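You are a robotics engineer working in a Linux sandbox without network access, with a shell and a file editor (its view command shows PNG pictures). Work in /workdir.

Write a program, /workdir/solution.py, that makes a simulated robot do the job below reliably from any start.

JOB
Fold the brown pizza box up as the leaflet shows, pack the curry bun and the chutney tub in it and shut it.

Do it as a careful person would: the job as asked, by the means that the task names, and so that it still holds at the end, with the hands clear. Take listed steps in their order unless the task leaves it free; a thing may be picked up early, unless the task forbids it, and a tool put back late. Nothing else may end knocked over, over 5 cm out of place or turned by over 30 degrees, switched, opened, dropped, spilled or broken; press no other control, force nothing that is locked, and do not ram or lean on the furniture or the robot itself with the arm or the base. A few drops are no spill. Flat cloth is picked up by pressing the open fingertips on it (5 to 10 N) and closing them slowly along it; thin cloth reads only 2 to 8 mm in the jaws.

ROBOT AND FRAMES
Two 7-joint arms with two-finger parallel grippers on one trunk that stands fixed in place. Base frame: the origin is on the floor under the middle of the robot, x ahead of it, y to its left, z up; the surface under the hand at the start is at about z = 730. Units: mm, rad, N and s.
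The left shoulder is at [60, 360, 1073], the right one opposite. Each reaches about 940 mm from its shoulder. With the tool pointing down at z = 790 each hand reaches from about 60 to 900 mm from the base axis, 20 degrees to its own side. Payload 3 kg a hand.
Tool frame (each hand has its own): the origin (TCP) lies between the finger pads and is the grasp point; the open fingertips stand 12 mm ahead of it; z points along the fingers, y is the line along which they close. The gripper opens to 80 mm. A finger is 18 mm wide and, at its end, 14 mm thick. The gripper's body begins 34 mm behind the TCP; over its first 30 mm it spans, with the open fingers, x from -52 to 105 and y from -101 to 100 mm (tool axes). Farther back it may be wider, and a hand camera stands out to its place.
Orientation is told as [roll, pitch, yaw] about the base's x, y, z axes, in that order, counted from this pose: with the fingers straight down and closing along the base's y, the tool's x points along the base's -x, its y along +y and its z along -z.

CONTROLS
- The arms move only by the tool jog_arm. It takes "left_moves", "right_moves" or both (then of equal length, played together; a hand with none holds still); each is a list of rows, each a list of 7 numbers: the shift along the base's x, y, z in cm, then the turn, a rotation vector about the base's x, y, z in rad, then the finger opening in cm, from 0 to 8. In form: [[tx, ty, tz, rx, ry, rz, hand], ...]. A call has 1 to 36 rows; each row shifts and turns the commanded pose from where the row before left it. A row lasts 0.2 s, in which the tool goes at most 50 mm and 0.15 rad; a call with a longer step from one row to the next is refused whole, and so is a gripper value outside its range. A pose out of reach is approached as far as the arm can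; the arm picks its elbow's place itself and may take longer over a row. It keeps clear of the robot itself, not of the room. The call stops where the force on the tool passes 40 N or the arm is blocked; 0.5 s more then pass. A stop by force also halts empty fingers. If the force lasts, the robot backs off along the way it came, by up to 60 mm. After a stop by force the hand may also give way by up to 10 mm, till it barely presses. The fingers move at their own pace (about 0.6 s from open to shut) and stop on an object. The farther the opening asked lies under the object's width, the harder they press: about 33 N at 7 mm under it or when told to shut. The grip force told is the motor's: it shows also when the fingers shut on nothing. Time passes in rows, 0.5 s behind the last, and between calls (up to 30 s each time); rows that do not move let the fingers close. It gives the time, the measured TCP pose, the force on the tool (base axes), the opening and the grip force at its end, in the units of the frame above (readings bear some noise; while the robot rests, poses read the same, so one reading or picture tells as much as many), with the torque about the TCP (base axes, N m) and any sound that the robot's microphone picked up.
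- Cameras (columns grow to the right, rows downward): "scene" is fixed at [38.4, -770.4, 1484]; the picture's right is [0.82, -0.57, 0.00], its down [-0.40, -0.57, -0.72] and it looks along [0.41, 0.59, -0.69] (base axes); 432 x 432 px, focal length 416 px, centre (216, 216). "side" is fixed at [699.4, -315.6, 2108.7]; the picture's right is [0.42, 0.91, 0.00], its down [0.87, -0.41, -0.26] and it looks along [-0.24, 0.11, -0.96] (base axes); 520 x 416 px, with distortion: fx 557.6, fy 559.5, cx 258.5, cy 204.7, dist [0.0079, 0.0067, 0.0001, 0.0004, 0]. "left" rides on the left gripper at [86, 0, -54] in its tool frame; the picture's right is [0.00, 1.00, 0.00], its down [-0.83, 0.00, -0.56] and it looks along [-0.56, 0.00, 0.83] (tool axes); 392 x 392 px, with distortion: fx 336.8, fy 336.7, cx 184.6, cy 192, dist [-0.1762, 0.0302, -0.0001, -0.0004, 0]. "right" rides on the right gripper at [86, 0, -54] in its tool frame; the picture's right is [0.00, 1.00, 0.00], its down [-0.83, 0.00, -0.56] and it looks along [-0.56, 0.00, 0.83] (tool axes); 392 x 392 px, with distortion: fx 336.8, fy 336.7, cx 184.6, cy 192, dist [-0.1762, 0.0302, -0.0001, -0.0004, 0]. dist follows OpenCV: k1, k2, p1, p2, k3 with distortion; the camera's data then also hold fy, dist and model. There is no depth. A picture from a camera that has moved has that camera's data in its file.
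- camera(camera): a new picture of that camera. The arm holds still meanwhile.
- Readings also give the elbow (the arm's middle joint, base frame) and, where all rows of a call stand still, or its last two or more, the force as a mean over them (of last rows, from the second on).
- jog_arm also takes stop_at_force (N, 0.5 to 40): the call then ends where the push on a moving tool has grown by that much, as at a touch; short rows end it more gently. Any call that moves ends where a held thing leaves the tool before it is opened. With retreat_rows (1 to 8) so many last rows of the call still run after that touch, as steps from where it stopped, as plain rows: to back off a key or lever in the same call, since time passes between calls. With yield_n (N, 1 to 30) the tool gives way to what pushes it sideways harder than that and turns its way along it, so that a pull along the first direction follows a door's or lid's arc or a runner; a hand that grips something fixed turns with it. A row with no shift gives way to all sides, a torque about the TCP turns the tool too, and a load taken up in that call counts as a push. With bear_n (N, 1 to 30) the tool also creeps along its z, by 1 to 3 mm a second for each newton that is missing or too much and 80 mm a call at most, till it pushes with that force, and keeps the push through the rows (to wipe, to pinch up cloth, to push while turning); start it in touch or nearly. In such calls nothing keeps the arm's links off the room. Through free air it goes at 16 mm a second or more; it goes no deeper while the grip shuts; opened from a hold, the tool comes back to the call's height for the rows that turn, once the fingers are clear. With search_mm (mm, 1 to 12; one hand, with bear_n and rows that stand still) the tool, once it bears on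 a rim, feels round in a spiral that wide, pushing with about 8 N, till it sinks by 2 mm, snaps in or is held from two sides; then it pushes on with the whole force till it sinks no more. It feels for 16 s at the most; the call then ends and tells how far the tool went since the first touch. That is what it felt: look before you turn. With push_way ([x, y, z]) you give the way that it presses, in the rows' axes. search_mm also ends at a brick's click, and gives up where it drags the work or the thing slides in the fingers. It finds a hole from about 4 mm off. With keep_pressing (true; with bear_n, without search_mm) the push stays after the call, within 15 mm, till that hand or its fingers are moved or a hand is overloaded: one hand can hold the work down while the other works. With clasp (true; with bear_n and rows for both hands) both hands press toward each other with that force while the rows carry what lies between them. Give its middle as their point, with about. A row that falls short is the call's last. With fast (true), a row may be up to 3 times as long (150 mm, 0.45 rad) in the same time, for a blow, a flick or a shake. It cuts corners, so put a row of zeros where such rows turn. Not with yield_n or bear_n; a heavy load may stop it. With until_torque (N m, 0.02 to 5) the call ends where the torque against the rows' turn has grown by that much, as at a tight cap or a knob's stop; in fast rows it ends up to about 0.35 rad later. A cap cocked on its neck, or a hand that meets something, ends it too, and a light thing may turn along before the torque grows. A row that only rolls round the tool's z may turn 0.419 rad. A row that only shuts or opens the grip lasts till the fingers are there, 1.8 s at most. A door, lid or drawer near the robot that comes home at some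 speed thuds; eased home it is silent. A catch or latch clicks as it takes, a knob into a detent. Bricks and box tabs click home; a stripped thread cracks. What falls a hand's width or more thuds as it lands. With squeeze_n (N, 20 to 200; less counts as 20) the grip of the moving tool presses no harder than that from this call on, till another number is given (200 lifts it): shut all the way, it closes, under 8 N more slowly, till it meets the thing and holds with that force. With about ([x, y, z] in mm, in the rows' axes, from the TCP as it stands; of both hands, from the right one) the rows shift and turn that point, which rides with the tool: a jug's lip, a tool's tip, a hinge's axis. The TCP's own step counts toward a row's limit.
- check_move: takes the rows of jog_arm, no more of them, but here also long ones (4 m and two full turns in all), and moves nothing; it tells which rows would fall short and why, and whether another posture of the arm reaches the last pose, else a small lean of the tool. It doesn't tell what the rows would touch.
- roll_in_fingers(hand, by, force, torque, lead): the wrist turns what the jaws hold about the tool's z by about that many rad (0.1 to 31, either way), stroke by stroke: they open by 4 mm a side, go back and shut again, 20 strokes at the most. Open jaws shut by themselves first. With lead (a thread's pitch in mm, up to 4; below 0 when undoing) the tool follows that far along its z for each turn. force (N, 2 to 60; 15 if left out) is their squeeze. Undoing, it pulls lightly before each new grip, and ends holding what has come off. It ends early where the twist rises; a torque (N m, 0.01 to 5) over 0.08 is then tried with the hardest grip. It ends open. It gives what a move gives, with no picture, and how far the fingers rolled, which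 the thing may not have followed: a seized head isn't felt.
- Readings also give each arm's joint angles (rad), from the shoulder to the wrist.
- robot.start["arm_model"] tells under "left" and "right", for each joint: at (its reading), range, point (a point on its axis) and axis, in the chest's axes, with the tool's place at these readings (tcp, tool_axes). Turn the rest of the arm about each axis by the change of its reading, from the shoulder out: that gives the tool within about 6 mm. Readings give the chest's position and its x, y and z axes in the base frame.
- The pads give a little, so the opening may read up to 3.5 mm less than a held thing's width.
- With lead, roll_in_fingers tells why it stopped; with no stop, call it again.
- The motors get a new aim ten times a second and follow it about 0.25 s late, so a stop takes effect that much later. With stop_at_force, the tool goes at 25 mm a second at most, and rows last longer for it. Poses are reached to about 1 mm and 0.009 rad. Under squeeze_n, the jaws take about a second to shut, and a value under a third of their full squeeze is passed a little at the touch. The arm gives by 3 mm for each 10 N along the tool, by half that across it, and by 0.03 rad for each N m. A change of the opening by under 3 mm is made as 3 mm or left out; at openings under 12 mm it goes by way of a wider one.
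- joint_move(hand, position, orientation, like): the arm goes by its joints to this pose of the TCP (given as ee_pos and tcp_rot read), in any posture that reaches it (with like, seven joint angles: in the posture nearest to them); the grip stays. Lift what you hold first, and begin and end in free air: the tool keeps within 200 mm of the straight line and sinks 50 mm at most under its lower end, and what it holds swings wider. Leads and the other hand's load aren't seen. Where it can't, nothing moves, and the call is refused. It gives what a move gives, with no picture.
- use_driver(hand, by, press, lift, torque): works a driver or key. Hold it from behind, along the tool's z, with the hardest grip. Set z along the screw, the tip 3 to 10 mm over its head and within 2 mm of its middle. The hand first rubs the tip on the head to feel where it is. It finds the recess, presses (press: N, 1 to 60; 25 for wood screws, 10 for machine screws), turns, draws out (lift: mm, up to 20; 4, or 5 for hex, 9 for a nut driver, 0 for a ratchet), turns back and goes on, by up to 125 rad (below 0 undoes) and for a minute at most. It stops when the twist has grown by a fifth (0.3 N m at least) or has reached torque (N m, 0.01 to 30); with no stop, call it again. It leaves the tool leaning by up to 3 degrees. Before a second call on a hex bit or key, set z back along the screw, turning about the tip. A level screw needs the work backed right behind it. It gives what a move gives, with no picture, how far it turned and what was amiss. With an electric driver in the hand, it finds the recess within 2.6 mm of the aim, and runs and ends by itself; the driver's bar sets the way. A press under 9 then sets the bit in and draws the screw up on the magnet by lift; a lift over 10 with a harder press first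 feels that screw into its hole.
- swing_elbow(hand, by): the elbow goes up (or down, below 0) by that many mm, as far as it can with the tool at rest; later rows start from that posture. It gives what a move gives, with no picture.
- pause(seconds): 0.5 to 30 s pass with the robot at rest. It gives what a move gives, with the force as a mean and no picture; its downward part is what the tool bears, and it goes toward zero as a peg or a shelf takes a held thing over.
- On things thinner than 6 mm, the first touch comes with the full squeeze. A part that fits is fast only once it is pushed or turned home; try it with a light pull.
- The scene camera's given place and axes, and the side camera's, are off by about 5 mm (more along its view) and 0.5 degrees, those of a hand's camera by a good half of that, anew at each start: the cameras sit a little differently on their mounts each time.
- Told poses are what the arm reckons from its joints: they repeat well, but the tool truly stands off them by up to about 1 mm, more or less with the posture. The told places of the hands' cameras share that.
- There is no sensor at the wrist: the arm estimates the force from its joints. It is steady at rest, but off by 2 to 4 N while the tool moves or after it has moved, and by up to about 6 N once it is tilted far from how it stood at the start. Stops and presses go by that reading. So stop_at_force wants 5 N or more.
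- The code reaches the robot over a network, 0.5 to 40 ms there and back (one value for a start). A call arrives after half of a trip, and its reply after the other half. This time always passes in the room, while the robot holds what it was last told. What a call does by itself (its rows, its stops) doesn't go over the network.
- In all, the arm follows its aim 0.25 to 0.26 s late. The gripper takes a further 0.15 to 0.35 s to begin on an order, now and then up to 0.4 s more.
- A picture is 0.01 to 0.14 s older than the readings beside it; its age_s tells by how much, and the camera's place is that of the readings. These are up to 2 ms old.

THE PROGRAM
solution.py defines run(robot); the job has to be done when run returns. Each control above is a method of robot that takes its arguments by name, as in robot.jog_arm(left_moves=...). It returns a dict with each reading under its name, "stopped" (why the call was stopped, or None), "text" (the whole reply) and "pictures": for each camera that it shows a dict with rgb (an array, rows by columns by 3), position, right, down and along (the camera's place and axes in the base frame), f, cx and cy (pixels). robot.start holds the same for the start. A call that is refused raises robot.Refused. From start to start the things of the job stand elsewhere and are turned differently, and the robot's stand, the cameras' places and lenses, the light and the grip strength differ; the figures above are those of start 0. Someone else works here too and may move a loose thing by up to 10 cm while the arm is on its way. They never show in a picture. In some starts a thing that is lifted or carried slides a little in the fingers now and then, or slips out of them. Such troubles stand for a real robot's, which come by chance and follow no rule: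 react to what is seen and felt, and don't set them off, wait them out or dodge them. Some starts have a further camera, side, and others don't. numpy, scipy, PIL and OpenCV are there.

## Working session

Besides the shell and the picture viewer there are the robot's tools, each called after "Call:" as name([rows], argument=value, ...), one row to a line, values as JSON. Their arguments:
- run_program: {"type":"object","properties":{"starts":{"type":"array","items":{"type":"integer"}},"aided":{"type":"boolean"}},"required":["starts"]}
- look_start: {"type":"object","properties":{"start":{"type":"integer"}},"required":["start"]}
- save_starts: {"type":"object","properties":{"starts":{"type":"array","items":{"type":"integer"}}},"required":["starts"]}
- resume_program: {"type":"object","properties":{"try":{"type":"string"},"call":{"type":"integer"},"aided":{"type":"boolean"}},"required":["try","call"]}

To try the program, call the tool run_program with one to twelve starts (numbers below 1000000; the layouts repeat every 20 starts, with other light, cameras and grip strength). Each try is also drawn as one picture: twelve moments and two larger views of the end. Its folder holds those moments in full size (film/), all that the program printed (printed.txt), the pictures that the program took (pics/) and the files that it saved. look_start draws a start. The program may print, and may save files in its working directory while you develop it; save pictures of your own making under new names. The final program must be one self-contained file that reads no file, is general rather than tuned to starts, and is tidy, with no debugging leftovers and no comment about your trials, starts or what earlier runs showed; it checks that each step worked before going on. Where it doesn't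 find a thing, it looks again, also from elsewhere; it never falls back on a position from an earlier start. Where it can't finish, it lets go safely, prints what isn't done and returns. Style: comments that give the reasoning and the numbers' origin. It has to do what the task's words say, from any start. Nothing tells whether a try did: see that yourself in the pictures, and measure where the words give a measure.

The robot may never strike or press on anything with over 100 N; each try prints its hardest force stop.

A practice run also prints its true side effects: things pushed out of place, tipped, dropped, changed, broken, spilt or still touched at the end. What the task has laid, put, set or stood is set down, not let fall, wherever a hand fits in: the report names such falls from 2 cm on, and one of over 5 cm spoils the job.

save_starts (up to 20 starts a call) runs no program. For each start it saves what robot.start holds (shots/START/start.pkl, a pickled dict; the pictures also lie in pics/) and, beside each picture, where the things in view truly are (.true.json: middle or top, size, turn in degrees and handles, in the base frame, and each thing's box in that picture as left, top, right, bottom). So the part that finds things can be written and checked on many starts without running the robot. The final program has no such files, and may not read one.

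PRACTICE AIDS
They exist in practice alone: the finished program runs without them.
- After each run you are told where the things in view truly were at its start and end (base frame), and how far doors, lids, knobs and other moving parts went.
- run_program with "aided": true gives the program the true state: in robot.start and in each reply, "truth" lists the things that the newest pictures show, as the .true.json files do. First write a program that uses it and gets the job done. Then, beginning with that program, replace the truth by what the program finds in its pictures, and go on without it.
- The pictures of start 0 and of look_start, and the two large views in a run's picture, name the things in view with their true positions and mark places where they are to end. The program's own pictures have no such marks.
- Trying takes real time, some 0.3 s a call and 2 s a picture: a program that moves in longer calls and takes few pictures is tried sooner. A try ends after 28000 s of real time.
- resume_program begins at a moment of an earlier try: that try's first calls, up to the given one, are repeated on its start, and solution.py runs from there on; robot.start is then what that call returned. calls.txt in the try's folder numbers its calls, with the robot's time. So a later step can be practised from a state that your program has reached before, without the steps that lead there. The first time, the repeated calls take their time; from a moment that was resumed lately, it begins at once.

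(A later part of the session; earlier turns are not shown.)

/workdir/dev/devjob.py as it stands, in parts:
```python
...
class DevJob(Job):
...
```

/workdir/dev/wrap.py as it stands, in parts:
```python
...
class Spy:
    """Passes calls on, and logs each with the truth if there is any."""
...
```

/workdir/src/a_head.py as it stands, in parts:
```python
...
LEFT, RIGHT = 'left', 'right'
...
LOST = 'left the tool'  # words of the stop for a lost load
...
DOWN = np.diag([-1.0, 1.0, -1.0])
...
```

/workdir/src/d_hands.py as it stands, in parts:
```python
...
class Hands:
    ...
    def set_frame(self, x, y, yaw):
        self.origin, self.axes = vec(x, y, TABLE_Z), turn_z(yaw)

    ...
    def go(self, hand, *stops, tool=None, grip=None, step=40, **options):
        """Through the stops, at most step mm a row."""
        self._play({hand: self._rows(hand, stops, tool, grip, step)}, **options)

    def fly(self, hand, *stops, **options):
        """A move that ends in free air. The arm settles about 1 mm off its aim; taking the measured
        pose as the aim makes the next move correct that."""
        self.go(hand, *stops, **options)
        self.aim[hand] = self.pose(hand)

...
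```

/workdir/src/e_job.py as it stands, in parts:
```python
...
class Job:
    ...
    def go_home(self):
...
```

```bash
cd /workdir; for d in runs/09[0-6]_start*; do echo -n "$(basename $d): "; ./lg $(basename $d) . 260 | sed -n '/== pack the curry/,/== pack the chut/p' | grep -E "take|wait|carry" | sed -E 's/^\[[0-9]+\] //; s/ L\([-0-9. ]+\) F\([-0-9 ]+\)//; s/STOP stopped in row ([0-9]+).*left the tool.*/LOST\1/; s/bun<.*//; s/take/t/; s/carry/c/; s/wait/w/' | tr '\n' ';' | cut -c1-230; echo; done
```

```text
090_start12: 
090_start16: 
091_start26: t;t;t;t g46.2/1.6N LOST3;w;c g46.5/2.1N ;c g46.5/2.0N ;c g46.5/1.6N ;c g46.5/2.2N ;

092_start21: t;t;t;t g47.2/1.5N LOST3;w;c g47.2/1.9N ;c g47.2/2.1N ;c g47.2/1.6N ;c g47.2/1.7N ;

092_start22: t;t;t ;t g46.0/1.6N LOST2;w;w;w;w;c g46.0/1.9N ;c g46.0/2.4N ;c g46.0/2.3N ;c g46.0/2.0N ;

092_start23: 
092_start25: 
092_start27: t;t;t;t g46.3/2.0N ;w;w;w;w;c g46.3/2.0N ;c g46.3/2.0N ;c g46.3/2.5N ;c g46.3/2.0N ;

092_start28: t;t;t;t g46.1/2.3N ;w;w;w;w;c g45.9/1.7N ;c g45.9/2.6N ;c g45.9/1.9N ;c g45.9/1.9N ;

092_start29: t;t;t ;t g47.5/1.5N LOST3;w;c g47.5/1.6N ;c g47.5/1.0N ;c g47.5/1.5N ;c g47.5/1.9N ;

092_start31: 
092_start34: t;t;t;t g47.7/1.4N;w;c g47.7/2.2N ;c g47.7/1.7N ;c g47.7/1.7N ;c g47.7/1.4N ;

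092_start37: t;t;t;t g41.6/8.3N LOST3;w;w;w;w;w;t g39.6/10.5N LOST3;w;c g44.8/2.9N ;c g44.8/1.9N ;c g44.8/2.2N ;c g44.8/2.4N ;

092_start40: t;t;t;t g45.9/2.2N ;w;w;w;w;c g45.9/2.9N ;c g45.9/2.0N ;c g45.9/2.5N ;c g45.9/2.3N ;

092_start58: 
093_start12: 
093_start16: 
093_start7: 
094_start32: t;t;t;t g45.6/2.6N ;w;w;w;w;c;w;w;w;w;w;w;t_posture;t_posture;t_posture;t_posture R(480.0 -369.5 199.6) F(-1 1 1);t_posture R(480.6 -369.1 200.1) F(1 2 2);t;t;t ;t g45.8/3.0N LOST3;w;w;w;c g47.7/1.2N ;c g47.7/1.1N ;c g47.7/1.1N ;c

094_start36: 
094_start43: 
094_start44: t;t;t;t g47.5/1.2N LOST3;w;c g47.5/1.7N ;c g47.5/1.7N ;c g47.5/1.8N ;c g47.5/1.3N ;

094_start45: t;t;t;t g47.8/1.1N;w;c g47.8/1.7N ;c g47.8/1.7N ;c g47.8/1.6N ;c g39.6/8.4N ;c g47.3/0.9N;

094_start47: t_posture;t_posture;t_posture R(479.8 -369.7 200.2) F(-1 -2 1);t_posture R(480.1 -369.9 199.9) F(-0 1 0);t;t;t;t g47.3/1.4N LOST3;w;c g47.3/1.3N ;c g47.3/1.9N ;c g47.3/1.6N ;c g47.3/1.6N ;

094_start50: t;t;t;t g47.0/1.5N LOST3;w;c g47.0/2.3N ;c g47.0/1.7N ;c g47.0/1.8N ;c g47.0/1.7N ;

094_start51: t;t;t;t g47.2/1.3N ;w;c g47.6/1.9N ;c g47.6/1.2N ;c g47.6/1.5N ;c g47.6/2.0N ;

094_start53: t;t;t;t g39.9/10.2N LOST2;w;w;w;c g47.5/1.2N ;c g47.5/1.1N ;c g47.5/1.7N ;c g47.5/1.2N ;

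094_start55: t;t;t;t g46.8/1.2N ;w;c g46.8/2.1N ;c g46.8/2.2N ;c g46.8/1.4N ;c g46.8/1.6N ;

094_start59: t;t;t;t g46.4/1.9N ;w;c g46.4/1.7N ;c g46.4/2.7N ;c g46.4/2.0N ;c g46.4/2.1N ;

094_start78: t_posture;t_posture;t_posture R(480.2 -370.0 199.7) F(-1 -0 2);t_posture R(479.7 -370.4 200.1) F(-2 -1 1);t;t;t;t g46.7/2.2N ;w;c g46.7/1.9N ;c g46.7/1.5N ;c g46.7/1.9N ;c g46.4/1.9N ;

095_start41: t;t;t;t g46.8/1.6N ;w;c g46.8/1.7N ;c g46.8/1.4N ;c g46.8/1.7N ;c g46.8/1.7N ;

095_start42: t;t;t;t g47.5/2.0N ;w;c g47.5/1.5N ;c g47.5/1.1N ;c g47.5/1.7N ;c g47.5/1.5N ;

095_start46: t;t;t;t g46.8/2.0N LOST3;w;c g46.8/1.8N ;c g46.8/2.1N ;c g46.8/2.1N ;c g46.8/1.5N ;

095_start48: t;t;t;t g47.7/1.7N;w;c g47.7/1.4N ;c g47.7/1.6N ;c g47.7/1.7N ;c g47.7/1.6N ;

095_start54: 
095_start56: t;t;t;t g47.4/1.4N LOST3;w;c g47.4/1.6N ;c g47.4/1.4N ;c g47.4/1.2N ;c g47.4/1.9N ;

095_start60: t;t;t;t g46.4/1.6N LOST3;w;c g46.6/1.7N ;c g46.6/1.7N ;c g46.6/1.7N ;c g46.6/2.0N ;

095_start63: 
095_start64: 
095_start67: t;t;t;t g46.8/1.9N LOST3;w;c g46.8/1.5N ;c g46.8/1.8N ;c g46.8/1.8N ;c g46.8/2.3N ;

095_start75: 
095_start98: t;t;t;t g46.2/2.2N LOST3;w;w;w;w;c g46.2/1.9N ;c g46.2/2.1N ;c g46.2/2.0N ;c g46.2/2.7N ;

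096_start49: t;t;t;t g47.5/1.5N;w;c g47.5/1.6N ;c g47.5/1.0N ;c g47.5/1.6N ;c g47.5/1.3N ;

096_start52: t;t;t;t g47.0/1.5N ;w;c g47.0/1.8N ;c g47.0/1.4N ;c g47.0/2.0N ;c g47.0/1.7N ;

096_start57: t;t;t;t g47.6/1.6N;w;c g47.6/1.8N ;c g47.6/1.5N ;c g47.6/1.6N ;c g47.6/1.0N ;

096_start61: t;t;t;t g40.7/9.6N LOST2;w;w;w;w;t g38.2/11.3N LOST3;w;c g44.3/1.5N ;c g44.3/1.3N ;c ;c g44.3/1.1N ;

096_start65: t;t;t;t g46.8/1.3N LOST3;w;c g46.8/1.9N ;c g46.8/1.9N ;c g46.8/1.6N ;c g46.8/1.5N ;

096_start70: t;t;t;t g47.2/1.4N LOST3;w;c g47.2/1.7N ;c g47.2/1.7N ;c g47.2/2.1N ;c g47.2/1.7N ;

096_start71: t;t;t;t g41.0/8.7N LOST3;w;c g47.6/1.7N ;c g47.6/1.1N ;c ;c g47.6/2.0N ;

096_start74: t;t;t;t g47.2/1.8N LOST3;w;c g47.2/1.7N ;c g47.2/2.1N ;c g47.2/1.8N ;c g47.2/1.5N ;

096_start79: t;t;t;t LOST2;w;c g47.4/1.3N ;c g47.4/1.4N ;c g47.4/2.0N ;c g47.4/1.6N ;

096_start83: t;t;t;t g46.6/1.9N LOST2;w;c g46.6/2.3N ;c g46.6/2.0N ;c g46.6/2.0N ;c g46.6/2.2N ;

096_start84: t;t;t;t g45.9/1.8N LOST2;w;w;w;w;c g45.9/2.6N ;c g45.9/2.1N ;c g45.9/2.2N ;c g45.9/1.9N ;

096_start95: t;t;t;t g47.1/2.1N ;w;c g47.1/1.7N ;c g47.1/1.2N ;c g47.1/1.8N ;c g47.1/1.7N ;
```

```bash
cd /workdir; cat dev/devjob.py; cat dev/ed.py; ls tmp | head -80; cat shots/0/pics/000_scene.true.json 2>/dev/null | head -c 1500
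```

```text
_TN = {'left side':('side',1),'right side':('side',-1),'left front ear':('ear',1,1),'right front ear':('ear',-1,1),'left back ear':('ear',1,-1),'right back ear':('ear',-1,-1),'front wall':'front wall','wall top':'wall top','inner wall':'inner wall','back wall':'back wall','lid':'lid','left lid wing':('wing',1),'right lid wing':('wing',-1),'lid flap':'flap'}
_SN = {v: _SHORT[k] for k, v in _TN.items()}
_fit_box = fit_box
def fit_box(*a, **k):
    r = _fit_box(*a, **k); DevJob.share = r[1]; return r
class DevJob(Job):
    def true_box(s):
        T = s.robot.truth; b = T.get('brown pizza box')
        if b: return Box({'x': b['centre'][0], 'y': b['centre'][1], 'yaw': (b['yaw'] + 360) % 360 - 180., **{v: float(T['brown pizza box ' + k]['now']) for k, v in _TN.items() if 'brown pizza box ' + k in T}})
    def fit(s, box, pictures, changed=None):
        changed = changed or {}; t0 = _time.process_time(); err = None
        s.robot.fits.append({'n': s.robot.n, 'count': len(pictures), 'box': dict(box.values), 'changed': changed, 'cams': {h: (c.gains, c.offset.copy()) for h, c in s.cameras.items()}})
        try: Job.fit(s, box, pictures, changed)
        except Failed as e: err = e
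        s.report(changed, t0)
        if TRUST and s.true_box():
            T = s.true_box(); s.believe(T.but({k: 0.0 for k in PANELS if abs(T[k]) < 2.5 and not box[k]}))
        elif err: raise err
    def report(s, changed=(), t0=None):
        T = s.true_box(); out = '    fit %.2f' % DevJob.share + (' %.1fs' % (_time.process_time() - t0) if t0 else '')
        if T:
            d = s.box.place - T.place; out += ' err(%.1f %.1f %.1f)' % (*(turn_z(-T['yaw'])[:2, :2] @ d[:2]), d[2])
            out += ''.join(' %s %.0f/%.0f' % (_SN[k], s.box[k], T[k]) for k in _SN if k in changed or abs(s.box[k] - T[k]) > 6)
        else: out += ' at(%.1f %.1f %.1f)' % tuple(s.box.place) + ''.join(' %s %.0f' % (_SN[k], s.box[k]) for k in changed)
        log(out)
    def survey(s):
        Job.survey(s); s.report(); log('    spot', s.free_spot((170, 220), 9999), s.free_spot((152, 137), 775), 'edge', s.room[1], {t.name: p for t, p in s.last_seen.items()}, [c.offset * [1, 1, 1, 57, 57, 57] for c in s.cameras.values()])
    def attempt(s, name, step):
        if s.skip:
            s.skip = name != STATE['name']; return True
        if s.stop: return False
        log('==', name, 't=%.0f' % s.hands.reading['time'], 'elbows', [np.array(s.hands.reading[h + '_elbow']).round() for h in (LEFT, RIGHT)])
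        def logged():
            try: step()
            except Exception as e: log('!!', name, repr(e)[:300]); raise
        ok = Job.attempt(s, name, logged)
        st = {'name': name, 'n': s.robot.n, 'box': s.box.values, 'held': s.held, 'seen': {t.name: p for t, p in s.last_seen.items()}, 'cams': {h: c.__dict__ for h, c in s.cameras.items()},
              'hands': {k: v for k, v in s.hands.__dict__.items() if k not in ('robot', 'reading')}, 'reading': {k: v for k, v in s.hands.reading.items() if k not in ('pictures', 'truth', 'arm_model')}, 'spy': s.robot.seen,
              'extra': {k: v for k, v in s.__dict__.items() if k not in ('robot', 'hands', 'cameras', 'box', 'held', 'last_seen', 'skip', 'stop')}}
        _pickle.dump(st, open('state_%s.pkl' % name.replace(' ', '_'), 'wb'))
        s.stop = bool(UNTIL and UNTIL in name)
        return ok
def run(robot):
    global STATE
    if robot.start['time'] < 1: STATE = None
    spy = Spy(robot); job = DevJob(spy); spy.hands = job.hands; job.skip = bool(STATE); job.stop = False; spy.fits = []
    if TRIES: job.TRIES = TRIES
    if STATE:
        spy.n = STATE['n']; spy.seen = STATE['spy']; job.box = Box(STATE['box']); job.held = STATE['held']; job.last_seen = {t: STATE['seen'][t.name] for t in (BUN, TUB)}
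        job.hands.__dict__.update(STATE["hands"]); job.hands.reading = STATE['reading']; job.__dict__.update(STATE['extra'])
        for h, c in STATE['cams'].items(): job.cameras[h].__dict__.update(c)
    try: job.work()
    except Exception: log(_tb.format_exc()); raise
    finally:
        spy.dump(); _pickle.dump(spy.fits, open('fits.pkl', 'wb'))
def edit(f, *pairs):
    f = '/workdir/' + f; s = open(f).read()
    for a, b in (pairs[0] if isinstance(pairs[0], list) else pairs):
        assert s.count(a) == 1, (s.count(a), a)
        s = s.replace(a, b)
    open(f, 'w').write(s)
def between(f, a, b, new):
    """replaces from the start of a up to the start of b"""
    f = '/workdir/' + f; s = open(f).read(); assert s.count(a) == 1, (s.count(a), a)
    i = s.index(a); j = s.index(b, i + 1); open(f, 'w').write(s[:i] + new + s[j:])
a.png
b.png
bitebase.py
e1.py
e2.py
extra.py
lockbase.py
log.txt
mos.py
p.py
r.py
r020.png
r022.png
reach.py
reach2.py
s0.png
scenes0.png
scenes1.png
src_bak1
src_bak2
src_bak3
src_bak4
src_bak5
src_bak6
src_bak7
src_bak8
study.py
study2.py
study3.py
study4.py
study5.py
study6.py
study7.py
t1.py
t10.py
t11.py
t12.py
t2.py
t3.py
t4.py
t5.py
t6.py
t7.py
t8.py
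t9.py
tab.py
top.py
v1.py
v2.py
v3.py
v4.py
v5.py
{"time_s": 0.0, "things": [{"name": "brown pizza box", "centre": [393.0, -231.0, 731.0], "size": [173.0, 183.0, 3.0], "yaw": -177.0, "tilt": 0, "foot_top_z": [730.0, 733.0], "box": [155, 220, 260, 301]}, {"name": "curry bun", "centre": [467.0, 179.0, 757.0], "size": [52.0, 101.0, 30.0], "yaw": 24.0, "tilt": 0, "foot_top_z": [742.0, 772.0], "box": [135, 148, 164, 165]}, {"name": "brown pizza box inside", "top": [393.0, -233.0, 733.0], "size": [146.0, 146.0], "yaw": -177.0}, {"name": "chutney tub", "centre": [511.0, 78.0, 756.0], "size": [47.0, 47.0, 29.0], "yaw": 24.0, "tilt": 0, "foot_top_z": [742.0, 771.0], "box": [171, 158, 187, 175]}, {"name": "serving board", "centre": [483.0, 142.0, 736.0], "size": [120.0, 220.0, 12.0], "yaw": 24.0, "tilt": 0, "foot_top_z": [730.0, 742.0], "box": [119, 144, 202, 189]}, {"name": "brown pizza box left back ear", "centre": [507.0, -338.0, 731.0], "handles": [[499.0, -357.0, 731.0]], "moves": "turns", "axis": [-1.0, -0.05, 0.0], "pivot": [506.0, -314.0, 731.0], "now": 0.0, "shut_open": [90.0, 0.0], "box": [261, 253, 284, 274]}, {"name": "pizza box leaflet", "centre": [713.0, -348.0, 863.0], "size": [420.0, 193.0, 265.0], "yaw": -89.0, "tilt": 0, "foot_top_z": [730.0, 995.0], "box": [255, 107, 432, 303]}, {"name": "brown pizza box left side", "centre": [501.0, -226.0, 731.0], "moves": "turns", "axis": [0.05, -1.0, 0.0], "pivot": [479.0, -227.0, 731.0], "now": 0.0, "shut_open": [90.0, 0.0], "box": [213, 213, 273, 261]}, {"name": "brown pizza b
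```

```bash
cd /workdir; cat > tmp/probe_j.py <<'EOF'

def run(robot):
    spy = Spy(robot); job = DevJob(spy); spy.hands = H = job.hands; spy.fits = []
    bun = [t for t in robot.start['truth'] if t['name'] == 'curry bun'][0]
    out = open('jaws.txt', 'w', buffering=1)
    def ask(w, rows=1, n=3, **o):
        t0 = H.reading['time']
        r = robot.jog_arm(left_moves=[[0.0] * 6 + [w / 10]] * rows, **o); H.reading = r; H.grip[LEFT] = w
        s = '%.1f: %.2fs %.1f/%.1f%s' % (w, r['time'] - t0, r['left_opening'], r['left_grip_force'], ' LOST' if r['stopped'] else '')
        for _ in range(n):
            r = H.reading = robot.pause(seconds=0.5); s += ' %.1f/%.1f' % (r['left_opening'], r['left_grip_force'])
        print(s, end=' | ', file=out); return r['left_opening']
    r = robot.check_move(left_moves=[[0.0] * 6 + [8]]); print(list(r)[:30], r['text'][:300], file=out)
    ask(62, squeeze_n=20)
    for seq in ((56, 55, 54.6, 54.2, 53.8, 53.4, 53, 52.6, 52.2, 51.8, 51.4), (62, 56, 54.3, 54.0, 53.5, 54.5, 55, 55.5), (62, 56, 53.5, 62, 56, 54, 62, 56, 54.4, 62, 56, 53.1)):
        for w in seq: ask(w, n=1)
        print(file=out)
    job.go_home(); H.set_frame(0, 0, 0)
    H.fly(LEFT, (*bun['centre'][:2], 150), grip=72)
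    yaw = (bun['yaw'] + 90 + 135) % 180 - 135
    H.set_frame(*bun['centre'][:2], yaw)
    H.fly(LEFT, (0, 0, 85), tool=DOWN, grip=72)
    H.fly(LEFT, (0, 0, 50)); H.go(LEFT, (0, 0, 16.5), step=5)
    for seq, n in (((56, 52.5, 49.4), 3), ((56, 51.5, 48.4), 6), ((56, 50.4, 48.5), 8), ((56, 47.3), 4)):
        for _ in range(n):
            for w in seq: ask(w, n=0 if w > 53 else 2)
            print(file=out)
    ask(62); H.go(LEFT, (0, 0, 90))
EOF
./mk extra=tmp/probe_j.py
```

```text
(no output)
```

Call:
run_program(starts=[61,53,0], aided=true)

```text
start 61: the program ran to its end; ended at 240 s after 220 calls; force stops 0; side effects: none; picture: runs/097_start61/film.png
truly, at the start (base frame, mm): brown pizza box middle [466.0, -11.0, 731.0], turned 147.0 degrees; curry bun middle [594.0, 299.0, 757.0], turned -68.0 degrees; brown pizza box inside top [465.0, -12.0, 733.0], turned 147.0 degrees; chutney tub middle [492.0, 258.0, 756.0], turned -68.0 degrees; brown pizza box left side middle [557.0, -70.0, 731.0], turned to 0.0 degrees (shut 90.0, open 0.0); brown pizza box left back ear middle [496.0, -164.0, 731.0], turned to 0.0 degrees (shut 90.0, open 0.0); pizza box leaflet middle [742.0, -170.0, 863.0], turned -90.0 degrees; brown pizza box left front ear middle [619.0, 27.0, 731.0], turned to -0.0 degrees (shut 90.0, open 0.0); brown pizza box back wall middle [405.0, -106.0, 731.0], turned to -0.0 degrees (shut 90.0, open 0.0); brown pizza box front wall middle [528.0, 84.0, 731.0], turned to -0.0 degrees (shut 90.0, open 0.0); brown pizza box wall top middle [541.0, 105.0, 731.0], turned to -0.0 degrees (shut 90.0, open 0.0); brown pizza box inner wall middle [554.0, 126.0, 731.0], turned to 0.0 degrees (shut 90.0, open 0.0);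 brown pizza box left lid wing middle [427.0, -253.0, 731.0], turned to 0.0 degrees (shut 90.0, open 0.0); brown pizza box right side middle [375.0, 48.0, 731.0], turned to 0.0 degrees (shut 90.0, open 0.0); brown pizza box lid middle [346.0, -197.0, 731.0], turned to -0.0 degrees (shut 90.0, open 0.0); brown pizza box right back ear middle [314.0, -47.0, 731.0], turned to 0.0 degrees (shut 90.0, open 0.0)
truly, at the end (base frame, mm): brown pizza box middle [466.0, -11.0, 731.0], turned 147.0 degrees; curry bun middle [594.0, 299.0, 757.0], turned -67.0 degrees; brown pizza box inside top [465.0, -12.0, 733.0], turned 147.0 degrees; chutney tub middle [492.0, 258.0, 756.0], turned -68.0 degrees; serving board middle [557.0, 284.0, 736.0], turned -68.0 degrees; brown pizza box inner wall middle [554.0, 126.0, 731.0], turned to 0.0 degrees (shut 90.0, open 0.0); brown pizza box wall top middle [541.0, 105.0, 731.0], turned to -0.0 degrees (shut 90.0, open 0.0); brown pizza box right front ear middle [438.0, 145.0, 731.0], turned to -0.0 degrees (shut 90.0, open 0.0); brown pizza box left lid wing middle [427.0, -253.0, 731.0], turned to 0.0 degrees (shut 90.0, open 0.0); brown pizza box front wall middle [528.0, 84.0, 731.0], turned to -0.0 degrees (shut 90.0, open 0.0); brown pizza box left front ear middle [619.0, 27.0, 731.0], turned to -0.0 degrees (shut 90.0, open 0.0); brown pizza box left back ear middle [496.0, -164.0, 731.0], turned to 0.0 degrees (shut 90.0, open 0.0); brown pizza box lid flap middle [290.0, -284.0, 731.0], turned to 0.0 degrees (shut 90.0, open 0.0); brown pizza box lid middle [346.0, -197.0, 731.0], turned to -0.0 degrees (shut 90.0, open 0.0); brown pizza box back wall middle [405.0, -106.0, 731.0], turned to -0.0 degrees (shut 90.0, open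 0.0); brown pizza box right side middle [375.0, 48.0, 731.0], turned to 0.0 degrees (shut 90.0, open 0.0)
truly, parts that move: brown pizza box left side turns from 90 (shut) to 0 (open) degrees: 0 at the start, 0 to 0 on the way, 0 at the end; brown pizza box left back ear turns from 90 (shut) to 0 (open) degrees: 0 at the start, 0 to 0 on the way, 0 at the end; brown pizza box left front ear turns from 90 (shut) to 0 (open) degrees: -0 at the start, -0 to -0 on the way, -0 at the end; brown pizza box back wall turns from 90 (shut) to 0 (open) degrees: -0 at the start, -0 to -0 on the way, -0 at the end; brown pizza box front wall turns from 90 (shut) to 0 (open) degrees: -0 at the start, -0 to -0 on the way, -0 at the end; brown pizza box wall top turns from 90 (shut) to 0 (open) degrees: -0 at the start, -0 to -0 on the way, -0 at the end; brown pizza box inner wall turns from 90 (shut) to 0 (open) degrees: 0 at the start, 0 to 0 on the way, 0 at the end; brown pizza box left lid wing turns from 90 (shut) to 0 (open) degrees: 0 at the start, 0 to 0 on the way, 0 at the end

start 53: the program ran to its end; ended at 242 s after 220 calls; force stops 0; side effects: none; picture: runs/097_start53/film.png
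truly, at the start (base frame, mm): brown pizza box middle [510.0, -41.0, 731.0], turned 143.0 degrees; curry bun middle [637.0, 252.0, 757.0], turned -70.0 degrees; brown pizza box inside top [509.0, -42.0, 733.0], turned 143.0 degrees; chutney tub middle [533.0, 215.0, 756.0], turned -70.0 degrees; serving board middle [599.0, 238.0, 736.0], turned -70.0 degrees; brown pizza box left side middle [596.0, -106.0, 731.0], turned to 0.0 degrees (shut 90.0, open 0.0); pizza box leaflet middle [807.0, -156.0, 863.0], turned -87.0 degrees; brown pizza box left back ear middle [527.0, -196.0, 731.0], turned to 0.0 degrees (shut 90.0, open 0.0); brown pizza box left front ear middle [666.0, -15.0, 731.0], turned to -0.0 degrees (shut 90.0, open 0.0); brown pizza box back wall middle [441.0, -131.0, 731.0], turned to -0.0 degrees (shut 90.0, open 0.0); brown pizza box front wall middle [579.0, 49.0, 731.0], turned to -0.0 degrees (shut 90.0, open 0.0); brown pizza box wall top middle [594.0, 69.0, 731.0], turned to -0.0 degrees (shut 90.0, open 0.0); brown pizza box right front ear middle [494.0, 116.0, 731.0], turned to 0.0 degrees (shut 90.0, open 0.0); brown pizza box inner wall middle [609.0, 88.0, 731.0], turned to 0.0 degrees (shut 90.0, open 0.0); brown pizza box right side middle [424.0, 25.0, 731.0], turned to 0.0 degrees (shut 90.0, open 0.0); brown pizza box left lid wing middle [452.0, -279.0, 731.0], turned to 0.0 degrees (shut 90.0, open 0.0)
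truly, at the end (base frame, mm): brown pizza box middle [510.0, -41.0, 731.0], turned 143.0 degrees; curry bun middle [637.0, 251.0, 757.0], turned -71.0 degrees; brown pizza box inside top [509.0, -42.0, 733.0], turned 143.0 degrees; chutney tub middle [533.0, 215.0, 756.0], turned -70.0 degrees; serving board middle [599.0, 238.0, 736.0], turned -70.0 degrees; brown pizza box inner wall middle [609.0, 88.0, 731.0], turned to 0.0 degrees (shut 90.0, open 0.0); brown pizza box wall top middle [594.0, 69.0, 731.0], turned to -0.0 degrees (shut 90.0, open 0.0); brown pizza box right front ear middle [494.0, 116.0, 731.0], turned to 0.0 degrees (shut 90.0, open 0.0); brown pizza box left lid wing middle [452.0, -279.0, 731.0], turned to 0.0 degrees (shut 90.0, open 0.0); brown pizza box front wall middle [579.0, 49.0, 731.0], turned to -0.0 degrees (shut 90.0, open 0.0); brown pizza box left back ear middle [527.0, -196.0, 731.0], turned to 0.0 degrees (shut 90.0, open 0.0); brown pizza box lid flap middle [313.0, -299.0, 731.0], turned to 0.0 degrees (shut 90.0, open 0.0); brown pizza box lid middle [375.0, -216.0, 731.0], turned to -0.0 degrees (shut 90.0, open 0.0); brown pizza box left front ear middle [666.0, -15.0, 731.0], turned to -0.0 degrees (shut 90.0, open 0.0); brown pizza box back wall middle [441.0, -131.0, 731.0], turned to -0.0 degrees (shut 90.0, open 0.0); brown pizza box right side middle [424.0, 25.0, 731.0], turned to 0.0 degrees (shut 90.0, open 0.0)
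truly, parts that move: brown pizza box left side turns from 90 (shut) to 0 (open) degrees: 0 at the start, 0 to 0 on the way, 0 at the end; brown pizza box left back ear turns from 90 (shut) to 0 (open) degrees: 0 at the start, 0 to 0 on the way, 0 at the end; brown pizza box left front ear turns from 90 (shut) to 0 (open) degrees: -0 at the start, -0 to -0 on the way, -0 at the end; brown pizza box back wall turns from 90 (shut) to 0 (open) degrees: -0 at the start, -0 to -0 on the way, -0 at the end; brown pizza box front wall turns from 90 (shut) to 0 (open) degrees: -0 at the start, -0 to -0 on the way, -0 at the end; brown pizza box wall top turns from 90 (shut) to 0 (open) degrees: -0 at the start, -0 to -0 on the way, -0 at the end; brown pizza box right front ear turns from 90 (shut) to 0 (open) degrees: 0 at the start, 0 to 0 on the way, 0 at the end; brown pizza box inner wall turns from 90 (shut) to 0 (open) degrees: 0 at the start, 0 to 0 on the way, 0 at the end

start 0: the program ran to its end; ended at 235 s after 220 calls; force stops 0; side effects: none; picture: runs/097_start0/film.png
truly, at the start (base frame, mm): brown pizza box middle [393.0, -231.0, 731.0], turned -177.0 degrees; curry bun middle [467.0, 179.0, 757.0], turned 24.0 degrees; brown pizza box inside top [393.0, -233.0, 733.0], turned -177.0 degrees; chutney tub middle [511.0, 78.0, 756.0], turned 24.0 degrees; serving board middle [483.0, 142.0, 736.0], turned 24.0 degrees; brown pizza box left back ear middle [507.0, -338.0, 731.0], turned to 0.0 degrees (shut 90.0, open 0.0); pizza box leaflet middle [713.0, -348.0, 863.0], turned -89.0 degrees; brown pizza box left side middle [501.0, -226.0, 731.0], turned to 0.0 degrees (shut 90.0, open 0.0); brown pizza box back wall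 middle [399.0, -344.0, 731.0], turned to -0.0 degrees (shut 90.0, open 0.0); brown pizza box left lid wing middle [503.0, -450.0, 731.0], turned to 0.0 degrees (shut 90.0, open 0.0); brown pizza box lid middle [405.0, -452.0, 731.0], turned to 0.0 degrees (shut 90.0, open 0.0); brown pizza box left front ear middle [494.0, -110.0, 731.0], turned to -0.0 degrees (shut 90.0, open 0.0); brown pizza box right back ear middle [291.0, -350.0, 731.0], turned to 0.0 degrees (shut 90.0, open 0.0); teal t-shirt middle [521.0, 490.0, 752.0], its own corners (two of the hem, then the upper outer ends) [[471.0, 467.0, 733.0], [526.0, 496.0, 732.0], [554.0, 428.0, 731.0], [478.0, 605.0, 731.0]], the middle of its top edge [567.0, 525.0, 732.0], 22% lying open; brown pizza box front wall middle [387.0, -118.0, 731.0], turned to -0.0 degrees (shut 90.0, open 0.0); brown pizza box right side middle [285.0, -237.0, 731.0], turned to 0.0 degrees (shut 90.0, open 0.0)
truly, at the end (base frame, mm): brown pizza box middle [393.0, -231.0, 731.0], turned -177.0 degrees; curry bun middle [467.0, 179.0, 757.0], turned 24.0 degrees; brown pizza box inside top [393.0, -233.0, 733.0], turned -177.0 degrees; chutney tub middle [511.0, 78.0, 756.0], turned 24.0 degrees; serving board middle [483.0, 142.0, 736.0], turned 24.0 degrees; brown pizza box left back ear middle [507.0, -338.0, 731.0], turned to 0.0 degrees (shut 90.0, open 0.0); brown pizza box left lid wing middle [503.0, -450.0, 731.0], turned to 0.0 degrees (shut 90.0, open 0.0); brown pizza box back wall middle [399.0, -344.0, 731.0], turned to -0.0 degrees (shut 90.0, open 0.0); brown pizza box lid middle [405.0, -452.0, 731.0], turned to 0.0 degrees (shut 90.0, open 0.0); brown pizza box left side middle [501.0, -226.0, 731.0], turned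 to 0.0 degrees (shut 90.0, open 0.0); pizza box leaflet middle [713.0, -348.0, 863.0], turned -89.0 degrees; brown pizza box inner wall middle [384.0, -69.0, 731.0], turned to 0.0 degrees (shut 90.0, open 0.0); brown pizza box right back ear middle [291.0, -350.0, 731.0], turned to 0.0 degrees (shut 90.0, open 0.0); brown pizza box right lid wing middle [307.0, -461.0, 731.0], turned to 0.0 degrees (shut 90.0, open 0.0); brown pizza box lid flap middle [410.0, -556.0, 731.0], turned to 0.0 degrees (shut 90.0, open 0.0); brown pizza box wall top middle [385.0, -93.0, 731.0], turned to 0.0 degrees (shut 90.0, open 0.0)
truly, parts that move: brown pizza box left back ear turns from 90 (shut) to 0 (open) degrees: 0 at the start, 0 to 0 on the way, 0 at the end; brown pizza box left side turns from 90 (shut) to 0 (open) degrees: 0 at the start, 0 to 0 on the way, 0 at the end; brown pizza box back wall turns from 90 (shut) to 0 (open) degrees: -0 at the start, -0 to -0 on the way, -0 at the end; brown pizza box left lid wing turns from 90 (shut) to 0 (open) degrees: 0 at the start, 0 to 0 on the way, 0 at the end; brown pizza box lid turns from 90 (shut) to 0 (open) degrees: 0 at the start, 0 to 0 on the way, 0 at the end; brown pizza box left front ear turns from 90 (shut) to 0 (open) degrees: -0 at the start, -0 to -0 on the way, -0 at the end; brown pizza box right back ear turns from 90 (shut) to 0 (open) degrees: 0 at the start, 0 to 0 on the way, 0 at the end; brown pizza box front wall turns from 90 (shut) to 0 (open) degrees: -0 at the start, -0 to -0 on the way, -0 at the end
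```

```bash
cd /workdir; cat runs/097_start61/jaws.txt | cut -c1-520; tail -21 runs/097_start53/jaws.txt; tail -22 runs/097_start0/jaws.txt
```

```text
['stopped', 'text', 'every row is in reach', 'truth', 'pictures'] every row is in reach
62.0: 1.40s 61.9/0.0 61.9/0.0 61.9/0.0 61.9/0.0 | 56.0: 1.10s 56.2/0.0 56.2/0.0 | 55.0: 0.70s 56.2/0.0 56.2/0.2 | 54.6: 0.70s 56.2/0.1 56.2/0.0 | 54.2: 1.20s 52.9/0.0 52.9/0.1 | 53.8: 0.70s 52.9/0.1 52.9/0.0 | 53.4: 0.70s 52.9/0.1 52.9/0.1 | 53.0: 0.70s 52.9/0.0 52.9/0.1 | 52.6: 0.70s 52.9/0.0 52.9/0.0 | 52.2: 0.70s 52.9/0.0 52.9/0.0 | 51.8: 0.70s 52.9/0.0 52.9/0.0 | 51.4: 0.70s 52.9/0.1 52.9/0.1 | 
62.0: 1.60s 61.9/0.0 61.9/0.0 | 56.0: 1.10s 56.2/0.0 56.2/0.0 | 54.3: 0.70s 56.2/0.0 56.2/0.1 | 54.0: 0.70s 56.2/0.1 56.2/0.1 | 53.5: 1.20s 52.9/0.0 52.9/0.1 | 54.5: 0.70s 52.9/0.2 52.9/0.0 | 55.0: 1.20s 56.2/0.0 56.2/0.0 | 55.5: 0.70s 56.2/0.1 56.2/0.0 | 
62.0: 0.90s 61.9/0.1 61.9/0.1 | 56.0: 0.90s 56.2/0.1 56.2/0.1 | 53.5: 1.20s 52.9/0.1 52.9/0.1 | 62.0: 0.90s 61.9/0.1 61.9/0.2 | 56.0: 1.10s 56.2/0.0 56.2/0.1 | 54.0: 1.20s 52.9/0.1 52.9/0.0 | 62.0: 1.10s 61.9/0.1 61.9/0.0 | 56.0: 0.90s 56.2/0.0 56.2/0.1 | 54.4: 0.70s 56.2/0.0 56.2/0.0 | 62.0: 0.90s 61.9/0.0 61.9/0.0 | 56.0: 1.10s 56.2/0.2 56.2/0.0 | 53.1: 1.20s 52.9/0.0 52.9/0.1 | 
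56.0: 1.10s 56.2/0.1 | 52.5: 0.70s 51.8/0.3 51.8/0.5 51.8/0.1 | 49.4: 1.10s 42.8/9.0 LOST 49.3/0.3 49.7/0.1 | 
56.0: 1.30s 55.4/0.0 | 52.5: 1.20s 52.6/0.1 52.6/0.2 52.6/0.1 | 49.4: 1.20s 48.2/0.5 48.2/0.9 48.2/1.4 | 
56.0: 1.10s 56.2/0.1 | 52.5: 1.20s 52.2/0.0 52.2/0.1 52.2/0.1 | 49.4: 1.20s 48.2/1.1 48.2/1.2 48.2/0.6 | 
56.0: 1.10s 56.2/0.0 | 51.5: 1.10s 51.1/0.8 51.1/0.2 51.1/0.1 | 48.4: 1.00s 46.8/1.8 LOST 46.8/1.2 46.8/1.5 | 
56.0: 1.10s 55.8/0.1 | 51.5: 0.90s 51.8/0.0 51.8/0.1 51.8/0.2 | 48.4: 1.20s 42.1/10.1 LOST 49.0/1.0 41.4/7.6 | 
56.0: 0.70s 56.2/0.0 | 51.5: 1.10s 51.1/0.0 51.1/0.0 51.1/0.1 | 48.4: 1.10s 47.5/0.2 LOST 47.9/1.2 47.9/1.1 | 
56.0: 1.10s 55.8/0.0 | 51.5: 0.90s 51.8/0.1 51.8/0.1 51.8/0.0 | 48.4: 1.20s 48.2/0.7 LOST 48.2/0.5 48.2/0.3 | 
56.0: 0.90s 56.2/0.0 | 51.5: 0.90s 51.1/0.0 51.1/0.0 51.1/0.1 | 48.4: 1.10s 47.5/0.9 LOST 47.5/1.1 47.5/2.0 | 
56.0: 1.10s 55.8/0.0 | 51.5: 0.90s 51.8/0.1 51.8/0.0 51.8/0.2 | 48.4: 1.20s 47.5/1.3 47.5/1.4 47.5/0.4 | 
56.0: 0.90s 56.5/0.1 | 50.4: 5.50s 50.8/0.2 50.8/1.0 50.8/0.3 | 48.5: 1.60s 49.0/1.0 45.7/14.4 48.2/1.2 | 
56.0: 1.10s 56.5/0.1 | 50.4: 0.90s 50.4/0.0 50.4/0.2 50.4/0.4 | 48.5: 1.60s 48.2/0.8 48.2/1.0 48.2/0.8 | 
56.0: 0.90s 56.2/0.1 | 50.4: 0.90s 50.4/0.3 50.4/0.5 50.4/0.2 | 48.5: 0.90s 47.5/1.3 LOST 47.5/0.9 47.5/1.0 | 
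56.0: 1.10s 55.8/0.0 | 50.4: 0.90s 50.8/0.1 50.8/0.2 50.8/0.3 | 48.5: 1.00s 41.4/8.4 LOST 49.0/0.7 49.0/0.5 | 
56.0: 1.20s 55.8/0.1 | 50.4: 1.10s 50.8/0.1 50.8/0.0 50.8/0.0 | 48.5: 1.10s 48.2/0.8 LOST 48.2/0.9 48.2/0.4 | 
56.0: 1.10s 56.2/0.0 | 50.4: 1.10s 50.0/0.1 50.0/0.5 50.4/0.0 | 48.5: 1.10s 47.5/0.7 LOST 47.5/1.0 47.5/1.3 | 
56.0: 1.10s 55.4/0.1 | 50.4: 5.50s 50.8/0.3 50.8/0.2 50.8/0.8 | 48.5: 1.00s 47.2/1.3 LOST 47.2/1.5 47.2/1.7 | 
56.0: 1.10s 56.2/0.0 | 50.4: 1.00s 50.0/0.3 50.0/0.2 50.0/0.2 | 48.5: 1.10s 47.5/1.3 47.5/1.0 47.5/0.9 | 
56.0: 1.10s 55.4/0.1 | 47.3: 1.30s 45.0/2.4 47.9/4.4 41.8/1.6 | 
56.0: 0.70s 56.2/0.0 | 47.3: 1.30s 46.4/1.4 LOST 46.4/0.9 46.4/1.5 | 
56.0: 1.00s 55.4/0.0 | 47.3: 1.10s 45.4/2.1 LOST 48.6/0.0 44.6/2.1 | 
56.0: 0.90s 55.4/0.1 | 47.3: 1.30s 45.7/1.2 LOST 45.7/1.8 45.7/1.5 | 
62.0: 0.90s 61.6/0.1 61.6/0.0 61.6/0.0 61.6/0.1 | 
56.0: 1.20s 56.2/0.0 | 52.5: 1.20s 52.4/0.0 52.4/0.0 52.4/0.0 | 49.4: 1.20s 49.4/1.0 49.4/1.3 49.4/1.2 | 
56.0: 1.10s 56.6/0.0 | 52.5: 1.20s 52.4/0.1 52.4/0.0 52.4/0.1 | 49.4: 1.30s 49.0/0.0 49.4/0.7 49.4/1.3 | 
56.0: 0.90s 56.2/0.0 | 51.5: 0.90s 51.3/0.4 51.3/0.2 51.3/0.0 | 48.4: 0.90s 47.5/1.4 LOST 47.9/1.5 47.9/1.3 | 
56.0: 1.10s 55.9/0.1 | 51.5: 1.00s 51.7/0.3 51.7/0.0 51.7/0.0 | 48.4: 1.00s 47.9/1.4 LOST 47.9/1.6 47.9/1.6 | 
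56.0: 0.90s 55.9/0.1 | 51.5: 1.00s 50.9/0.4 50.9/0.2 50.9/0.4 | 48.4: 1.00s 58.1/0.1 LOST 50.5/1.2 47.5/1.5 | 
56.0: 1.20s 55.5/0.1 | 51.5: 0.90s 51.7/0.3 51.7/0.0 51.7/0.4 | 48.4: 1.00s 47.9/1.1 LOST 47.9/1.3 47.9/1.4 | 
56.0: 1.10s 55.9/0.0 | 51.5: 1.10s 52.1/0.1 52.1/0.1 52.1/0.1 | 48.4: 1.20s 48.3/0.5 LOST 48.3/1.4 48.3/1.2 | 
56.0: 1.10s 56.2/0.0 | 51.5: 1.00s 51.3/1.2 51.3/0.6 51.3/0.0 | 48.4: 1.00s 47.5/1.1 LOST 47.9/1.9 47.9/1.5 | 
56.0: 0.90s 55.9/0.0 | 50.4: 0.90s 49.0/1.7 49.0/0.8 49.0/1.0 | 48.5: 1.70s 49.0/0.6 49.0/1.0 49.0/0.7 | 
56.0: 0.90s 55.9/0.0 | 50.4: 1.10s 52.1/0.1 52.1/0.0 52.1/0.1 | 48.5: 1.00s 47.5/1.6 LOST 47.5/1.3 47.5/1.7 | 
56.0: 1.00s 56.2/0.1 | 50.4: 1.70s 49.4/0.4 49.4/0.2 49.4/1.0 | 48.5: 1.50s 49.0/0.0 58.5/0.0 47.9/1.8 | 
56.0: 1.10s 55.9/0.0 | 50.4: 1.50s 52.1/0.1 52.1/0.0 52.1/0.0 | 48.5: 1.20s 48.3/0.7 LOST 48.3/0.9 48.3/0.9 | 
56.0: 1.10s 56.2/0.1 | 50.4: 1.90s 49.4/0.5 49.4/0.5 49.4/0.7 | 48.5: 1.40s 48.6/0.2 48.6/0.8 48.6/0.7 | 
56.0: 1.10s 55.5/0.0 | 50.4: 1.80s 50.2/0.0 50.5/0.8 50.5/0.0 | 48.5: 0.90s 47.9/1.1 47.9/1.5 47.9/1.3 | 
56.0: 1.20s 55.9/0.1 | 50.4: 1.40s 51.7/0.0 51.7/0.1 51.7/0.0 | 48.5: 1.20s 47.9/1.2 LOST 47.9/0.0 47.9/1.3 | 
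56.0: 1.10s 55.9/0.0 | 50.4: 1.40s 51.7/0.1 51.7/0.1 51.7/0.0 | 48.5: 1.10s 47.9/1.0 LOST 48.3/1.2 48.3/0.7 | 
56.0: 1.10s 56.2/0.1 | 47.3: 1.80s 47.5/1.0 LOST 47.5/1.8 47.5/1.3 | 
56.0: 1.10s 56.2/0.1 | 47.3: 1.60s 45.6/1.7 LOST 45.6/1.9 45.6/2.0 | 
56.0: 0.90s 55.5/0.0 | 47.3: 1.50s 46.7/1.3 LOST 46.7/1.5 46.7/1.5 | 
56.0: 0.90s 55.9/0.2 | 47.3: 1.50s 47.1/0.7 LOST 47.1/1.6 47.1/0.9 | 
62.0: 0.90s 62.3/0.0 62.3/0.2 62.3/0.0 62.3/0.0 | 56.0: 1.20s 55.8/0.1 | 52.5: 0.70s 52.8/0.2 52.8/0.0 52.8/0.1 | 49.4: 1.10s 48.6/0.7 LOST 48.6/1.4 48.6/0.9 | 
56.0: 0.90s 55.8/0.1 | 52.5: 1.20s 52.8/0.1 52.8/0.1 52.8/0.0 | 49.4: 1.00s 48.6/1.2 LOST 48.9/1.1 48.6/1.2 | 
56.0: 1.10s 55.8/0.2 | 52.5: 1.30s 52.8/0.1 52.8/0.1 52.8/0.0 | 49.4: 1.10s 48.3/0.2 LOST 48.6/1.1 48.6/0.7 | 
56.0: 1.10s 56.4/0.1 | 51.5: 1.10s 51.6/0.0 51.6/0.6 51.6/0.5 | 48.4: 1.10s 48.0/1.2 LOST 48.0/1.5 48.0/1.1 | 
56.0: 0.90s 55.8/0.0 | 51.5: 5.60s 51.9/0.4 51.9/1.0 51.9/0.0 | 48.4: 0.90s 47.4/1.3 LOST 47.4/1.5 47.4/1.5 | 
56.0: 0.90s 56.4/0.1 | 51.5: 1.00s 51.6/0.3 51.6/0.2 51.6/0.6 | 48.4: 1.00s 48.0/1.1 LOST 48.0/1.2 48.0/2.1 | 
56.0: 1.10s 55.8/0.1 | 51.5: 1.00s 51.9/0.1 51.9/0.4 51.9/0.3 | 48.4: 1.00s 47.4/1.8 LOST 47.4/1.6 47.4/1.7 | 
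56.0: 0.90s 56.4/0.1 | 51.5: 0.90s 51.6/0.2 51.6/0.5 51.6/0.2 | 48.4: 1.20s 48.0/1.5 LOST 48.0/1.3 48.0/1.2 | 
56.0: 1.10s 55.8/0.0 | 51.5: 5.50s 51.9/0.5 51.9/0.3 51.9/0.0 | 48.4: 1.10s 47.4/1.5 LOST 47.4/1.4 47.4/1.7 | 
56.0: 0.90s 56.4/0.0 | 50.4: 0.90s 50.7/0.5 50.4/0.4 50.4/0.5 | 48.5: 1.00s 48.0/1.0 LOST 48.0/1.3 48.0/1.4 | 
56.0: 1.00s 55.8/0.1 | 50.4: 1.10s 50.1/0.9 50.1/0.4 50.1/0.1 | 48.5: 0.90s 46.2/2.6 49.5/1.4 45.9/20.4 | 
56.0: 1.10s 55.8/0.1 | 50.4: 1.30s 48.6/0.8 51.6/0.0 49.8/1.1 | 48.5: 1.30s 48.3/1.5 48.3/1.3 48.3/1.5 | 
56.0: 0.90s 56.1/0.1 | 50.4: 0.90s 50.4/0.3 50.4/0.1 50.4/0.4 | 48.5: 0.90s 47.7/1.8 LOST 47.7/1.1 47.7/1.0 | 
56.0: 0.90s 55.8/0.0 | 50.4: 0.90s 48.9/1.3 48.6/1.2 48.6/1.1 | 48.5: 0.70s 48.6/0.8 48.6/0.7 48.6/1.2 | 
56.0: 1.10s 55.8/0.1 | 50.4: 1.10s 48.9/0.7 48.6/0.7 48.6/1.3 | 48.5: 0.70s 48.6/0.8 48.6/0.9 48.6/1.3 | 
56.0: 1.20s 55.8/0.0 | 50.4: 1.30s 48.6/1.6 48.6/0.8 48.6/1.3 | 48.5: 0.70s 48.6/0.4 48.6/1.1 48.6/0.9 | 
56.0: 0.90s 55.8/0.0 | 50.4: 1.30s 48.6/0.7 51.6/0.0 44.7/13.1 | 48.5: 1.10s 48.9/0.8 48.9/0.4 48.9/1.8 | 
56.0: 1.10s 55.8/0.1 | 47.3: 1.30s 46.8/2.1 LOST 46.8/1.5 46.8/1.7 | 
56.0: 1.10s 55.8/0.1 | 47.3: 1.20s 46.8/1.4 LOST 46.8/2.0 46.8/1.6 | 
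56.0: 1.10s 55.8/0.1 | 47.3: 1.30s 46.5/2.0 LOST 46.8/1.9 46.8/1.8 | 
56.0: 1.10s 55.8/0.1 | 47.3: 1.10s 47.4/1.4 47.4/1.7 47.4/1.2 | 
62.0: 1.10s 62.4/0.1 62.4/0.1 62.4/0.0 62.4/0.0 | 
```

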